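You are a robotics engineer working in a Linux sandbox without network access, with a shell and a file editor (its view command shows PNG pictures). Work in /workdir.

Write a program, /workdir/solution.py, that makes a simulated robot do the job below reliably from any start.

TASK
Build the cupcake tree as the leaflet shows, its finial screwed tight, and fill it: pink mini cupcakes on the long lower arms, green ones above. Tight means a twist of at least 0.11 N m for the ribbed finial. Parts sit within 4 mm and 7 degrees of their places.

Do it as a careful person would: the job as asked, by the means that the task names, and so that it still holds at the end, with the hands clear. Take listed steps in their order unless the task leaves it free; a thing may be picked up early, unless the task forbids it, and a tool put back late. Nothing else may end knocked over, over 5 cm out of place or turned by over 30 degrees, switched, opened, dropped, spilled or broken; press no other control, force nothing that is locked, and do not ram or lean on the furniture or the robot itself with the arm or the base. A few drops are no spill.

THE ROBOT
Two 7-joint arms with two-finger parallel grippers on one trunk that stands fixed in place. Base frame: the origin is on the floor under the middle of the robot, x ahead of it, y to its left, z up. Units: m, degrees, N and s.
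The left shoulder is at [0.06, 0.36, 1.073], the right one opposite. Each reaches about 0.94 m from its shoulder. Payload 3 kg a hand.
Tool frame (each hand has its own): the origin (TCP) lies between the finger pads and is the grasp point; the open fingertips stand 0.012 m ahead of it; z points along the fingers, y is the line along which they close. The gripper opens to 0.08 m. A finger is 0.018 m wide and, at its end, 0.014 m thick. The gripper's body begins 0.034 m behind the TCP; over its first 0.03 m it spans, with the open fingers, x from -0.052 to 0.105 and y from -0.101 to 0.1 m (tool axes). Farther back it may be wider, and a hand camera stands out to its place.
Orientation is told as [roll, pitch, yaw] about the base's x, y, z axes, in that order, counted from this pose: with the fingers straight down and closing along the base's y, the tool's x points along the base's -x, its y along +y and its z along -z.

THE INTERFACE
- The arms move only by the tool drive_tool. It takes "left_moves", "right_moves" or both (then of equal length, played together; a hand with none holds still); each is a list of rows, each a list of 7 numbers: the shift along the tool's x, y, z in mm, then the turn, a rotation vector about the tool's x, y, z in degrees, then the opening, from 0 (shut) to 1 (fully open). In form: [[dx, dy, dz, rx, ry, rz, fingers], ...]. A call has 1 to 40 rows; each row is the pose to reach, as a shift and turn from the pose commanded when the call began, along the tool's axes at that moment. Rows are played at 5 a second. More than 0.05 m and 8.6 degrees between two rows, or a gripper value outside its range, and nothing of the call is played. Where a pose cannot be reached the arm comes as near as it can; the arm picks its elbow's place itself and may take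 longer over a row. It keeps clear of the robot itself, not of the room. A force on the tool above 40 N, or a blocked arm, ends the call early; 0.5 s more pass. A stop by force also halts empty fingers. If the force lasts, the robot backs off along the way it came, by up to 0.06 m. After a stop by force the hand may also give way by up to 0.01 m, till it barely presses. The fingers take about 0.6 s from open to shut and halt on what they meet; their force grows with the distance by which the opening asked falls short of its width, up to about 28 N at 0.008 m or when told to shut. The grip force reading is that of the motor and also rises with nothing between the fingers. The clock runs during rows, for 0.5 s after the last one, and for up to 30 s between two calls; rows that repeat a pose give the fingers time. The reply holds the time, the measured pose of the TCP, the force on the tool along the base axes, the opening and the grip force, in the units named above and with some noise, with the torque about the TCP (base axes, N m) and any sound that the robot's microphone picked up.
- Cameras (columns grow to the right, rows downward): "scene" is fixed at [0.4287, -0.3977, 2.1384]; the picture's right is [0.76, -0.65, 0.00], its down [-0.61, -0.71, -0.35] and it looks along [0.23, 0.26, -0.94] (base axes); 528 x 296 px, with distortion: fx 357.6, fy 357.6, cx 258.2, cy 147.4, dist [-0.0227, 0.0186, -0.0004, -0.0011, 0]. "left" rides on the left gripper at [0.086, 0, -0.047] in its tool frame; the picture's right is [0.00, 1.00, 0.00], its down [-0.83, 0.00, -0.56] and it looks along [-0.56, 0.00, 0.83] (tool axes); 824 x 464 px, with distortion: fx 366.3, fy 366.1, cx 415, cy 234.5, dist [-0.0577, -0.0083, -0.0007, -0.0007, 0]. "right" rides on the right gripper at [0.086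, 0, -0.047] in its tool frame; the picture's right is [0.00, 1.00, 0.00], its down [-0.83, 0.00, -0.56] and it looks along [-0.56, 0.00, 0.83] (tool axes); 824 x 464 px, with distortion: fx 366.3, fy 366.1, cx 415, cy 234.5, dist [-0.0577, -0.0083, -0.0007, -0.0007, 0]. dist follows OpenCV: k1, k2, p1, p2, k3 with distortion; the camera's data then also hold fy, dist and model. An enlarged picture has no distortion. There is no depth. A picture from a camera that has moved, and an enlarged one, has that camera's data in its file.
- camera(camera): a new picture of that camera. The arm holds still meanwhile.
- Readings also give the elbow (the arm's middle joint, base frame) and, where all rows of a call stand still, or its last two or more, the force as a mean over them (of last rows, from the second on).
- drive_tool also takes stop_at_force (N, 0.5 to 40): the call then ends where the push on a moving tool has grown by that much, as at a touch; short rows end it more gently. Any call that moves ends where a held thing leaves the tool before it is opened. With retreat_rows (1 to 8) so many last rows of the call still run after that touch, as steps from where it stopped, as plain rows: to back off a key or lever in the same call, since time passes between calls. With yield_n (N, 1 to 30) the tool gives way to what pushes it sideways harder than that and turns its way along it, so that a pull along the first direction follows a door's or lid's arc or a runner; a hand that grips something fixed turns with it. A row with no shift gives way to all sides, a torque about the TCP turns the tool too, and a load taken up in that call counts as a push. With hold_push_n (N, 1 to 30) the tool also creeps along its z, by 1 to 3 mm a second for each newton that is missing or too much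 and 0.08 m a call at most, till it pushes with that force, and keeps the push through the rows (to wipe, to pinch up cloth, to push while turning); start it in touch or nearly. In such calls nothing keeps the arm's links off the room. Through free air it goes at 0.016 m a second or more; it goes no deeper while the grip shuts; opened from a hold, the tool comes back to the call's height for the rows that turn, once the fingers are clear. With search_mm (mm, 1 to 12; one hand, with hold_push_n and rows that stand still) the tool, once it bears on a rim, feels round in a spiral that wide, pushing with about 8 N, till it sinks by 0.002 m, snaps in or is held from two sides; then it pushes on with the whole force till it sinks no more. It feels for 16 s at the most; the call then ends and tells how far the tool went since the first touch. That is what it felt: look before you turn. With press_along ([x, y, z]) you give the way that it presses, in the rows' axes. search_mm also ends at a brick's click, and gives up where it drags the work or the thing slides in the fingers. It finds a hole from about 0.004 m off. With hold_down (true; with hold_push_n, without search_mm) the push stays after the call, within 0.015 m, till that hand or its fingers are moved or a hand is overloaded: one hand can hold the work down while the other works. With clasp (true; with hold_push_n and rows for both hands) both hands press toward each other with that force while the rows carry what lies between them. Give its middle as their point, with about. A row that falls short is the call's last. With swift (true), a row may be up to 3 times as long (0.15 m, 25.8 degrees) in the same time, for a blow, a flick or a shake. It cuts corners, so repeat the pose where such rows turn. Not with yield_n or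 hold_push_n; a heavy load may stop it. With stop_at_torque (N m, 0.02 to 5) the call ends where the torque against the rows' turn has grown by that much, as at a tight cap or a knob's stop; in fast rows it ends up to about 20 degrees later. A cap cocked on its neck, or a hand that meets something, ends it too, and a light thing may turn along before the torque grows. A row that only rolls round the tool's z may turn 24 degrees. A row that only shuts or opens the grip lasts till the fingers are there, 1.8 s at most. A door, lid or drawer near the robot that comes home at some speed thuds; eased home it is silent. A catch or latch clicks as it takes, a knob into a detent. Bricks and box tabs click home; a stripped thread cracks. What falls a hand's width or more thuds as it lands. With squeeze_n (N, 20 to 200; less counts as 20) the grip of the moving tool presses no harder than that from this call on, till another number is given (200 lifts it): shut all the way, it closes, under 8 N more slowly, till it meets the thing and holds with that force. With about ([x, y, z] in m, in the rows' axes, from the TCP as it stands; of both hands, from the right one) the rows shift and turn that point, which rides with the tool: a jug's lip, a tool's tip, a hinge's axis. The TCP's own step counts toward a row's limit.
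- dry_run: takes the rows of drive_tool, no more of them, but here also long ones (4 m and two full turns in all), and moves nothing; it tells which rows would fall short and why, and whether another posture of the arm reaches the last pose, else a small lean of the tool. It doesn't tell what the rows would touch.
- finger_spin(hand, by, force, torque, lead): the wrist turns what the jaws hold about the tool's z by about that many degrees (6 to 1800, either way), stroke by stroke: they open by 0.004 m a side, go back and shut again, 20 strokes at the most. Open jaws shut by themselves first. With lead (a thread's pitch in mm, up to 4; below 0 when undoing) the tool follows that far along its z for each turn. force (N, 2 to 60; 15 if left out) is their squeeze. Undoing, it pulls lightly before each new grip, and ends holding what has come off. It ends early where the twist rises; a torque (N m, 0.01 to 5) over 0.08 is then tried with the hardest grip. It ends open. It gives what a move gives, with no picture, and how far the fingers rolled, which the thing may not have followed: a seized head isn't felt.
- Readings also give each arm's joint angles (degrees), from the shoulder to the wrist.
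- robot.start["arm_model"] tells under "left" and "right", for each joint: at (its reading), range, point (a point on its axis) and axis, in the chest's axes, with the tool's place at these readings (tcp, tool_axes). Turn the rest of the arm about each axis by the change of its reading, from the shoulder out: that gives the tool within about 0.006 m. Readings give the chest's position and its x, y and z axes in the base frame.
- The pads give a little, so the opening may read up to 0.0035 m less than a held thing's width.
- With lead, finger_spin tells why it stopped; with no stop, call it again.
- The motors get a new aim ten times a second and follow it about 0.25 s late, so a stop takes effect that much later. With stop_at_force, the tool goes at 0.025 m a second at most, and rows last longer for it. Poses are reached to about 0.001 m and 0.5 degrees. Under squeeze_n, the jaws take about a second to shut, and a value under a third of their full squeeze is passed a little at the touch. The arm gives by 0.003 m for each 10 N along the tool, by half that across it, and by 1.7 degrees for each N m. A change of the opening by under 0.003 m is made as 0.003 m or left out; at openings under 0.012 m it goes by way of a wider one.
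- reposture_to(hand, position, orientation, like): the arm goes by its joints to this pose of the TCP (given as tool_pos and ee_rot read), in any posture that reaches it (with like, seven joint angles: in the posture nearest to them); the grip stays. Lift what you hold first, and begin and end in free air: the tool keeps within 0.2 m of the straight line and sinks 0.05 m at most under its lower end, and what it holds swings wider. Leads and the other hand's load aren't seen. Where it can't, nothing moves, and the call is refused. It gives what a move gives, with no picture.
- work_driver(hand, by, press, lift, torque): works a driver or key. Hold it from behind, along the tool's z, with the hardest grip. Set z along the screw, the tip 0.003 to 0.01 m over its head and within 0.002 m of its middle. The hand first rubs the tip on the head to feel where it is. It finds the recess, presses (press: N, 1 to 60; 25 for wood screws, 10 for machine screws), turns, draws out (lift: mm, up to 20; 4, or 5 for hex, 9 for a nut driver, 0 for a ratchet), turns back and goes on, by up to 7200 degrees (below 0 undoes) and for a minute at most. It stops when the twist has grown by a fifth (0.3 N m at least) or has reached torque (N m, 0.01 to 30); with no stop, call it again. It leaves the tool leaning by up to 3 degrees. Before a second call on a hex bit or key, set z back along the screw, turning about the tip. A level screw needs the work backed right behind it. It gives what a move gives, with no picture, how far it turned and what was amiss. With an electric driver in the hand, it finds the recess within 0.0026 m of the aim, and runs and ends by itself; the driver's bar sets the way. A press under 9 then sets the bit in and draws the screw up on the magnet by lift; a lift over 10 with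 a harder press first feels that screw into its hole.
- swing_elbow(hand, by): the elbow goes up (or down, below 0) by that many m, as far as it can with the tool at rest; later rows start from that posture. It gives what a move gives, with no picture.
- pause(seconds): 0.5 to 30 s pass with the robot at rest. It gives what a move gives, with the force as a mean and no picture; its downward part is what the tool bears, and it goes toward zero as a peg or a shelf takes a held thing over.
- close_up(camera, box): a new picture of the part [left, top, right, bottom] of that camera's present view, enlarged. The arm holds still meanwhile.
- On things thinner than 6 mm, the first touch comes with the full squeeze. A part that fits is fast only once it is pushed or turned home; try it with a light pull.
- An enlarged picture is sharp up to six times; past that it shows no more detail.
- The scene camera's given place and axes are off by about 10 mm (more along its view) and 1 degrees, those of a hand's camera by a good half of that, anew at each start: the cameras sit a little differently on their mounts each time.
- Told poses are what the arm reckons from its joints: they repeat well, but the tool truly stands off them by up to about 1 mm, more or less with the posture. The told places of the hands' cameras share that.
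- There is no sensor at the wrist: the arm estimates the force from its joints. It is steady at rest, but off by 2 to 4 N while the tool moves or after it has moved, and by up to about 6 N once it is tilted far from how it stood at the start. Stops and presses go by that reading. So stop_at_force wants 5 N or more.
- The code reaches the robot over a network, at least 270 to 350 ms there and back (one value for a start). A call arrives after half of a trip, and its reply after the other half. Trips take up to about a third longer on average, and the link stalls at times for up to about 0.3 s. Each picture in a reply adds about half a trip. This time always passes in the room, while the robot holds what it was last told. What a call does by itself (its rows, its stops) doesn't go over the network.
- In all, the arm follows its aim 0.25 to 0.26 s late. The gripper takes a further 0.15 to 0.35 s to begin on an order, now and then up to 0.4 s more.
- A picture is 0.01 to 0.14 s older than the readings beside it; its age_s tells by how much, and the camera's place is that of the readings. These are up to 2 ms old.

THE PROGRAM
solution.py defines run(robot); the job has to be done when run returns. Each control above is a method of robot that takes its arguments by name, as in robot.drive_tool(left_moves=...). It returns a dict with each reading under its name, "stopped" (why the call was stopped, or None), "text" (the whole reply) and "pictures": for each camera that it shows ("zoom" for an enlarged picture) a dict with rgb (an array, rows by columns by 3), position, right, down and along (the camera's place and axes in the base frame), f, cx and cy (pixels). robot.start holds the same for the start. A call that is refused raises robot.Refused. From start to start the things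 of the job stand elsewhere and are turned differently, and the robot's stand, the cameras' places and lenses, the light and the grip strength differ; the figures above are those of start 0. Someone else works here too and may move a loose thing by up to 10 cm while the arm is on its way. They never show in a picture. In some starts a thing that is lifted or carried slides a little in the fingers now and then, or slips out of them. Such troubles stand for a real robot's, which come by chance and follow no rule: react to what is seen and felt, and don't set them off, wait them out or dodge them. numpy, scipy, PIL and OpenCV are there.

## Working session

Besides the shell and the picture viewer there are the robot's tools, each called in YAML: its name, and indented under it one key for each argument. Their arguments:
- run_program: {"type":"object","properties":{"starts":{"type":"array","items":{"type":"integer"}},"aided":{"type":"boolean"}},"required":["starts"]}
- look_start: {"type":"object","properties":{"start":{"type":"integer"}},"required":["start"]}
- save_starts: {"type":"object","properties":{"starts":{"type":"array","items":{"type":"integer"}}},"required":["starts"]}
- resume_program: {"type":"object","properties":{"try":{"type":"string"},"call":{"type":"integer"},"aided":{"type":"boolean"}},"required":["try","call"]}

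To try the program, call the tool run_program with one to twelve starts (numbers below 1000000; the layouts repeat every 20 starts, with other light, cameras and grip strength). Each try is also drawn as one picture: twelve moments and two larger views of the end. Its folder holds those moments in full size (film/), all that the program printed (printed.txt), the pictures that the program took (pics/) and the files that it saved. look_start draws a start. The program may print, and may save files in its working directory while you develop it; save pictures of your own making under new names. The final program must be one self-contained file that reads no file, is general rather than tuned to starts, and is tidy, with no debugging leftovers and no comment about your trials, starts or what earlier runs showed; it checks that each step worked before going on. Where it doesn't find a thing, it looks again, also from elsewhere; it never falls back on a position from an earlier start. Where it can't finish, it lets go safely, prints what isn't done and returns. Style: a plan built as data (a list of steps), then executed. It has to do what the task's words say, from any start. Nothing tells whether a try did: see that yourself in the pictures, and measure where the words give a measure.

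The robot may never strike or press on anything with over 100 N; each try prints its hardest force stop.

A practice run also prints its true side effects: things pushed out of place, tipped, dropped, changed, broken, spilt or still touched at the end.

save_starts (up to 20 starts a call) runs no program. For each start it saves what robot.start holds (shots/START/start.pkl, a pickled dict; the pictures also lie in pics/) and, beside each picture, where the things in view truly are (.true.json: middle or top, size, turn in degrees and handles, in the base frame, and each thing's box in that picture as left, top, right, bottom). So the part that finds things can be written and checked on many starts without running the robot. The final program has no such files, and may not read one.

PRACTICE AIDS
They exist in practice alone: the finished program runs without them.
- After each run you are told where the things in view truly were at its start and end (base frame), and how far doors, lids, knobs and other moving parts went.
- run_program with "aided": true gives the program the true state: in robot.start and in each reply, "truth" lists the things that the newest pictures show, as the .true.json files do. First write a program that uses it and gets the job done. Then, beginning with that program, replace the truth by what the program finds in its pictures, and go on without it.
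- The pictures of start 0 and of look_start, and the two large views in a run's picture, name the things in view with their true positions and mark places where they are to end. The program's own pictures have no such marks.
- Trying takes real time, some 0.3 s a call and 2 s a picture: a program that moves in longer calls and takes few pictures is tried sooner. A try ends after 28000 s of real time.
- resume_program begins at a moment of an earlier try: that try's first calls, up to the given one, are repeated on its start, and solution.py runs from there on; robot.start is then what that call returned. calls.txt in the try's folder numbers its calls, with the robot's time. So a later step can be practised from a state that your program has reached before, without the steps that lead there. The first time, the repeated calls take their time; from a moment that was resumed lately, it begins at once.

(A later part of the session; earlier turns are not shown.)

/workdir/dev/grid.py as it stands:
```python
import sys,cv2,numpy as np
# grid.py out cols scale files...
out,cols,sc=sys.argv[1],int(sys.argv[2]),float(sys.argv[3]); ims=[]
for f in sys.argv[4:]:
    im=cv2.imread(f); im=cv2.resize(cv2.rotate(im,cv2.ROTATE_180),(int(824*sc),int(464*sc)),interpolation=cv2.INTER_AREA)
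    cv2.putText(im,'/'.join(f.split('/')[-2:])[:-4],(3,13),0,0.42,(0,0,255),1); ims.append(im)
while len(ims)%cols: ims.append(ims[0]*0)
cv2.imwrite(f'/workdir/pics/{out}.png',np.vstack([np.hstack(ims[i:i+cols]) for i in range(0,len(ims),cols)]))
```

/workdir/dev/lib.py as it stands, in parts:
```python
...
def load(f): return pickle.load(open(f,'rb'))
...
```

resume_program:
  try: "013_start2"
  call: 231
  aided: true

```text
start 2: the program ran to its end; ended at 748 s after 69 calls; force stops 0; side effects: none; picture: runs/014_start2/film.png
truly, at the start (base frame, m): cupcake tree foot middle [0.795, -0.05, 0.77], turned -60.0 degrees; six-sided post middle [0.855, -0.21, 0.858], turned -90.0 degrees; arm hub middle [0.655, -0.19, 0.79], turned -90.0 degrees; long cup arm middle [0.71, 0.322, 0.778], turned 0.0 degrees; pink mini cupcake middle [0.655, -0.272, 0.774], turned -90.0 degrees; long cup arm middle [0.71, 0.214, 0.778], turned 0.0 degrees; pink mini cupcake middle [0.655, -0.347, 0.774], turned -90.0 degrees; long cup arm middle [0.71, 0.106, 0.778], turned 0.0 degrees; pink mini cupcake middle [0.655, -0.422, 0.774], turned -90.0 degrees; arm hub middle [0.743, -0.19, 0.79], turned -90.0 degrees; short cup arm middle [0.69, 0.268, 0.778], turned 0.0 degrees; green mini cupcake middle [0.73, -0.272, 0.774], turned -90.0 degrees; short cup arm middle [0.69, 0.16, 0.778], turned 0.0 degrees; green mini cupcake middle [0.73, -0.347, 0.774], turned -90.0 degrees; short cup arm middle [0.69, 0.052, 0.778], turned 0.0 degrees; green mini cupcake middle [0.73, -0.422, 0.774], turned -90.0 degrees
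truly, at the end (base frame, m): cupcake tree foot middle [0.75, -0.05, 0.77], turned -44.0 degrees; six-sided post middle [0.75, -0.05, 0.866], turned -108.0 degrees; arm hub middle [0.751, -0.05, 0.836], turned -48.0 degrees; long cup arm middle [0.773, 0.022, 0.873], turned 72.0 degrees; pink mini cupcake middle [0.655, -0.272, 0.774], turned -90.0 degrees; long cup arm middle [0.676, -0.067, 0.873], turned -168.0 degrees; pink mini cupcake middle [0.655, -0.347, 0.774], turned -90.0 degrees; long cup arm middle [0.802, -0.106, 0.873], turned -48.0 degrees; pink mini cupcake middle [0.655, -0.422, 0.774], turned -90.0 degrees; arm hub middle [0.751, -0.05, 0.916], turned -108.0 degrees; short cup arm middle [0.713, -0.009, 0.954], turned 132.0 degrees; green mini cupcake middle [0.73, -0.272, 0.774], turned -90.0 degrees; short cup arm middle [0.733, -0.103, 0.954], turned -108.0 degrees; green mini cupcake middle [0.73, -0.347, 0.774], turned -90.0 degrees; short cup arm middle [0.805, -0.038, 0.954], turned 12.0 degrees; green mini cupcake middle [0.73, -0.422, 0.774], turned -90.0 degrees
4.2 M [-0.02, -0.35, -0.05] F [-1.88, -1.07, -0.53] w 0.0283 42.0 None []
ccw3 yaw 77.2 M [0.08, -0.3, -0.02] F [-0.78, -2.31, -0.21] w 0.0283 42.1 None []
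ccw3 yaw 80.1 M [0.15, -0.35, 0.01] F [-2.89, -1.87, -0.3] w 0.0283 41.7 None []
ccw3 yaw 83.1 M [0.14, -0.26, 0.0] F [-3.16, -1.08, 0.52] w 0.0283 42.2 None []
ccw3 yaw 86.1 M [0.07, -0.36, 0.06] F [-2.87, -1.05, -0.54] w 0.0283 42.1 None []
ccw3 yaw 89.1 M [-0.07, -0.16, 0.08] F [-1.4, -0.09, -0.41] w 0.0283 41.7 None []
ccw3 yaw 92.4 M [0.19, -0.05, 0.12] F [-1.28, -1.04, 0.01] w 0.0283 42.0 None []
ccw3 yaw 95.4 M [-0.06, -0.34, 0.09] F [-1.49, -1.5, 0.57] w 0.0283 41.9 None []
cw3 yaw 92.6 M [-0.09, -0.31, 0.1] F [-2.07, -2.13, 0.41] w 0.0283 42.0 None []
cw3 yaw 89.6 M [0.08, -0.21, 0.1] F [-1.16, -1.94, 0.4] w 0.0283 42.3 None []
cw3 yaw 86.4 M [0.04, -0.31, 0.24] F [-2.52, -2.57, -0.42] w 0.0283 42.7 None []
cw3 yaw 83.6 M [-0.05, -0.25, 0.11] F [-1.54, -0.75, -0.1] w 0.0283 41.7 None []
cw3 yaw 80.6 M [-0.22, -0.32, 0.23] F [-1.73, 0.59, -0.49] w 0.0283 41.8 None []
cw3 yaw 77.7 M [-0.08, -0.27, 0.23] F [-0.95, -0.76, 0.12] w 0.0283 42.5 None []
cw3 yaw 74.5 M [-0.09, -0.26, 0.25] F [-1.01, -0.32, 0.34] w 0.0283 42.1 None []
cw3 yaw 71.6 M [0.07, -0.34, 0.26] F [-0.59, -1.35, -0.29] w 0.0283 41.6 None []
cw3 yaw 68.6 M [-0.13, -0.29, 0.24] F [-1.73, -2.03, 0.21] w 0.0283 42.8 None []
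cw3 yaw 65.7 M [-0.13, -0.36, 0.23] F [-1.71, -0.81, 0.28] w 0.0283 42.2 None []
cw1 yaw 64.9 M [-0.13, -0.37, 0.23] F [-1.44, -1.25, -1.16] w 0.0283 41.8 None []
cw1 yaw 63.7 M [-0.07, -0.35, 0.26] F [-0.79, -1.37, -1.13] w 0.0283 42.1 None []
cw1 yaw 62.8 M [-0.19, -0.22, 0.18] F [-0.52, -0.5, -0.8] w 0.0283 42.1 None []
cw1 yaw 61.6 M [-0.09, -0.33, 0.12] F [0.17, -1.09, -1.09] w 0.0283 42.2 None []
cw1 yaw 61.0 M [0.01, -0.29, 0.24] F [-1.07, -0.89, -1.02] w 0.0283 41.6 None []
cw1 yaw 59.6 M [-0.08, -0.28, 0.16] F [-0.23, -2.18, -1.45] w 0.0283 41.8 None []
cw1 yaw 58.8 M [0.01, -0.37, 0.14] F [-1.05, -1.86, -1.74] w 0.0283 42.2 None []
cw1 yaw 57.7 M [-0.11, -0.31, 0.22] F [-0.74, -1.73, -1.68] w 0.0283 41.9 None []
cw1 yaw 56.9 M [-0.05, -0.3, 0.34] F [-0.09, -2.22, -1.66] w 0.0283 42.2 None []
cw1 yaw 55.8 M [0.02, -0.33, 0.35] F [-0.21, -2.92, -1.1] w 0.0283 42.3 None []
cw1 yaw 54.8 M [0.0, -0.28, 0.45] F [-0.34, -2.33, -1.88] w 0.0283 41.9 None []
cw1 yaw 53.9 M [0.16, -0.3, 0.52] F [1.31, -3.26, -2.05] w 0.0283 42.0 None []
open yaw 53.4 M [0.13, -0.35, 0.15] F [-1.01, -1.9, -1.25] w 0.0482 0.0 None []
```

```bash
cd /workdir; ls runs | tail -2; cut -c1-70 runs/014_start2/printed.txt | head -48; python3 dev/grid.py fin 2 0.7 runs/014_start2/a{1,2,3,4}.png
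```

```text
013_start2
014_start2
right_joint angles: [15.0, 42.3, 13.6, 69.7, -9.6, 67.4, -35.8]
right_elbow: [0.3181, -0.2712, 1.2532]
chest position: [-0.0001, -0.0, 1.0729]
chest axes: [[1.0, 0.0, 0.0], [0.0, 1.0, 0.0], [0.0, 0.0, 1.0]]
fingers rolled: 550.0
strokes: 6
stopped: the twist at the wrist rose to the torque asked for
down yaw 64.4 M [0.04, -0.3, 0.32] F [-2.09, -2.17, 1.04] w 0.0454 0.0
free +1 yaw 63.4 M [-0.04, -0.19, 0.19] F [-1.56, -1.35, 0.75] w 0.045
free +1 yaw 62.4 M [-0.03, -0.3, 0.13] F [-1.97, -2.14, 0.81] w 0.0454
free +1 yaw 61.4 M [-0.01, -0.32, 0.16] F [-1.83, -1.74, -0.2] w 0.045
free -1 yaw 62.4 M [0.08, -0.39, 0.29] F [-2.13, -2.2, 0.06] w 0.0454 
free -1 yaw 63.4 M [0.12, -0.47, 0.29] F [-2.8, -2.29, -0.7] w 0.0454 
free -1 yaw 64.4 M [-0.03, -0.38, 0.18] F [-2.31, -1.28, -0.52] w 0.04
free -1 yaw 65.4 M [-0.01, -0.4, 0.23] F [-2.3, -1.17, -0.25] w 0.0454
free -1 yaw 66.2 M [-0.16, -0.31, 0.15] F [-1.6, -1.34, -1.1] w 0.0454
free +1 yaw 65.4 M [0.02, -0.18, 0.24] F [-1.05, -1.8, -1.74] w 0.0454
free +1 yaw 64.4 M [-0.02, -0.27, 0.22] F [-1.63, -2.03, -1.37] w 0.04
shut yaw 64.4 M [0.03, -0.34, 0.18] F [-1.69, -2.08, -0.92] w 0.0283 4
rest yaw 64.4 M [-0.06, -0.2, 0.2] F [-1.67, -2.09, -0.78] w 0.0283 41
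cw yaw 63.9 M [0.11, -0.32, 0.15] F [-2.02, -1.87, -0.87] w 0.0283 41.
cw yaw 63.4 M [0.01, -0.3, 0.26] F [-1.7, -1.51, -1.13] w 0.0283 41.8 
cw yaw 62.9 M [-0.06, -0.23, 0.19] F [-1.86, -0.98, -1.3] w 0.0283 41.
back yaw 63.4 M [-0.25, -0.15, 0.23] F [-1.23, -0.24, -0.51] w 0.0283 
back yaw 63.9 M [-0.19, -0.4, 0.28] F [-2.09, -0.26, -0.64] w 0.0283 4
back yaw 64.4 M [-0.11, -0.44, 0.19] F [-1.79, -0.87, -0.44] w 0.0283 
ccw yaw 64.8 M [-0.13, -0.46, 0.16] F [-1.67, -1.1, -0.8] w 0.0283 42.
ccw yaw 65.3 M [-0.1, -0.35, 0.2] F [-1.41, -1.42, -1.48] w 0.0283 41.
ccw yaw 65.8 M [-0.07, -0.37, 0.12] F [-1.81, -1.07, -1.22] w 0.0283 4
ccw yaw 66.2 M [0.05, -0.33, 0.13] F [-1.93, -1.86, -1.45] w 0.0283 41
ccw yaw 66.7 M [-0.07, -0.25, 0.12] F [-1.05, -1.61, -0.89] w 0.0283 4
ccw yaw 67.1 M [-0.09, -0.33, 0.15] F [-0.95, -1.09, -0.68] w 0.0283 4
ccw yaw 67.7 M [-0.15, -0.28, 0.13] F [-1.2, -0.53, -1.1] w 0.0283 42.
ccw yaw 68.2 M [-0.13, -0.37, 0.16] F [-1.56, -0.22, -1.12] w 0.0283 4
ccw yaw 68.7 M [-0.08, -0.45, 0.09] F [-1.75, 0.06, -0.96] w 0.0283 42
ccw yaw 69.2 M [-0.09, -0.45, 0.02] F [-2.26, 0.07, -0.49] w 0.0283 42
ccw yaw 69.7 M [-0.09, -0.41, -0.05] F [-1.72, -0.52, -0.74] w 0.0283 
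ccw yaw 70.1 M [-0.02, -0.42, -0.03] F [-1.59, -0.39, -0.37] w 0.0283 
ccw yaw 70.7 M [-0.05, -0.44, 0.07] F [-2.08, -0.83, -0.22] w 0.0283 4
ccw yaw 71.0 M [0.19, -0.28, -0.01] F [-2.46, -1.17, -0.11] w 0.0283 4
ccw3 yaw 74.2 M [-0.02, -0.35, -0.05] F [-1.88, -1.07, -0.53] w 0.0283
ccw3 yaw 77.2 M [0.08, -0.3, -0.02] F [-0.78, -2.31, -0.21] w 0.0283 4
ccw3 yaw 80.1 M [0.15, -0.35, 0.01] F [-2.89, -1.87, -0.3] w 0.0283 41
ccw3 yaw 83.1 M [0.14, -0.26, 0.0] F [-3.16, -1.08, 0.52] w 0.0283 42.
ccw3 yaw 86.1 M [0.07, -0.36, 0.06] F [-2.87, -1.05, -0.54] w 0.0283 4
ccw3 yaw 89.1 M [-0.07, -0.16, 0.08] F [-1.4, -0.09, -0.41] w 0.0283 4
ccw3 yaw 92.4 M [0.19, -0.05, 0.12] F [-1.28, -1.04, 0.01] w 0.0283 42
ccw3 yaw 95.4 M [-0.06, -0.34, 0.09] F [-1.49, -1.5, 0.57] w 0.0283 41
```

View /workdir/pics/fin.png

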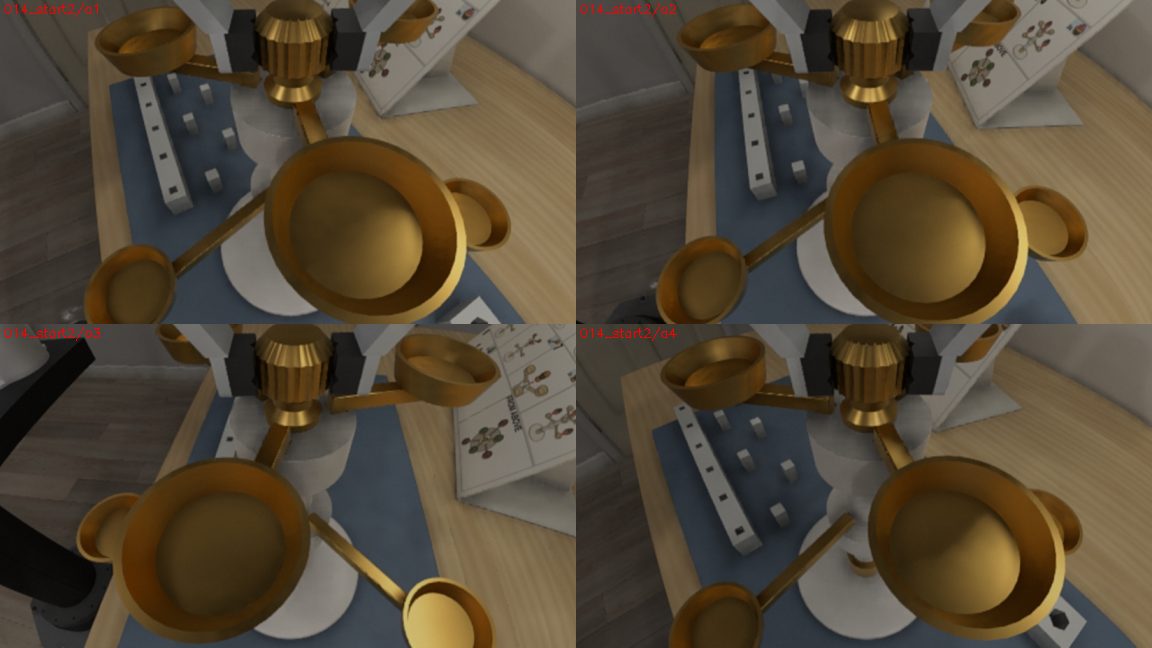

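```bash
cd /workdir; python3 - <<'E'
import pickle,glob
for f in ['054_post','070_hub','140_hub','211_short','234_finial','236_long','363_green']:
    g=glob.glob('runs/013_start2/%s*.pkl'%f[:3])
    if not g: continue
    d=pickle.load(open(g[0],'rb'))
    print(g[0][-14:],[(t['name'][:12],[round(c*1000,1) for c in t['centre']],round(t['yaw'],1),t['tilt']) for t in d['truth'] if t['centre'][2]>0.8 and 'cupcake'!=t['name'][-7:] or 'foot' in t['name']])
print(d['truth'][0])
E
```

```text
2/054_foot.pkl [('cupcake tree', [751.0, -50.0, 770.0], -44.0, 0), ('six-sided po', [855.0, -210.0, 858.0], -90.0, 0)]
2/070_post.pkl [('cupcake tree', [751.0, -50.0, 770.0], -44.0, 0), ('six-sided po', [751.0, -50.0, 866.0], -104.0, 0)]
2/140_long.pkl [('cupcake tree', [751.0, -50.0, 770.0], -44.0, 0), ('six-sided po', [751.0, -50.0, 866.0], -104.0, 0), ('arm hub', [751.0, -51.0, 836.0], -43.0, 0), ('long cup arm', [769.0, 23.0, 873.0], 76.0, 1), ('long cup arm', [678.0, -72.0, 873.0], -163.0, 1), ('long cup arm', [806.0, -103.0, 873.0], -43.0, 1)]
/211_short.pkl [('cupcake tree', [751.0, -50.0, 770.0], -44.0, 0), ('six-sided po', [751.0, -50.0, 866.0], -104.0, 0), ('arm hub', [751.0, -51.0, 836.0], -44.0, 0), ('long cup arm', [769.0, 23.0, 873.0], 76.0, 1), ('long cup arm', [678.0, -72.0, 873.0], -164.0, 1), ('long cup arm', [806.0, -103.0, 873.0], -44.0, 1), ('arm hub', [751.0, -50.0, 916.0], -104.0, 0), ('short cup ar', [711.0, -12.0, 954.0], 137.0, 1), ('short cup ar', [738.0, -105.0, 954.0], -104.0, 1), ('short cup ar', [805.0, -35.0, 954.0], 16.0, 1)]
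234_finial.pkl [('cupcake tree', [751.0, -50.0, 770.0], -44.0, 0), ('six-sided po', [751.0, -50.0, 866.0], -104.0, 0), ('arm hub', [751.0, -50.0, 836.0], -44.0, 0), ('long cup arm', [769.0, 24.0, 873.0], 76.0, 1), ('long cup arm', [678.0, -72.0, 873.0], -164.0, 1), ('long cup arm', [806.0, -103.0, 873.0], -44.0, 1), ('arm hub', [751.0, -50.0, 916.0], -104.0, 0), ('short cup ar', [711.0, -11.0, 954.0], 136.0, 1), ('short cup ar', [738.0, -104.0, 954.0], -104.0, 1), ('short cup ar', [805.0, -34.0, 954.0], 16.0, 1)]
2/236_long.pkl [('cupcake tree', [751.0, -50.0, 770.0], -44.0, 0), ('six-sided po', [751.0, -50.0, 866.0], -104.0, 0), ('arm hub', [751.0, -50.0, 836.0], -44.0, 0), ('long cup arm', [769.0, 24.0, 873.0], 76.0, 1), ('long cup arm', [678.0, -72.0, 873.0], -164.0, 1), ('long cup arm', [806.0, -103.0, 873.0], -44.0, 1), ('arm hub', [751.0, -50.0, 916.0], -104.0, 0), ('short cup ar', [711.0, -11.0, 954.0], 136.0, 1), ('short cup ar', [738.0, -104.0, 954.0], -104.0, 1), ('short cup ar', [805.0, -34.0, 954.0], 16.0, 1)]
/363_green.pkl [('cupcake tree', [751.0, -50.0, 770.0], -44.0, 0), ('six-sided po', [751.0, -50.0, 866.0], -104.0, 0), ('arm hub', [751.0, -50.0, 836.0], -44.0, 0), ('long cup arm', [769.0, 23.0, 873.0], 76.0, 1), ('long cup arm', [678.0, -71.0, 873.0], -164.0, 1), ('long cup arm', [805.0, -103.0, 873.0], -44.0, 1), ('arm hub', [751.0, -50.0, 916.0], -104.0, 0), ('short cup ar', [711.0, -11.0, 954.0], 136.0, 1), ('short cup ar', [737.0, -104.0, 954.0], -104.0, 1), ('short cup ar', [805.0, -35.0, 954.0], 16.0, 1)]
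{'name': 'cupcake tree foot', 'centre': [0.751, -0.05, 0.77], 'size': [0.15, 0.15, 0.04], 'yaw': -44.0, 'tilt': 0, 'foot_top_z': [0.75, 0.79]}
```

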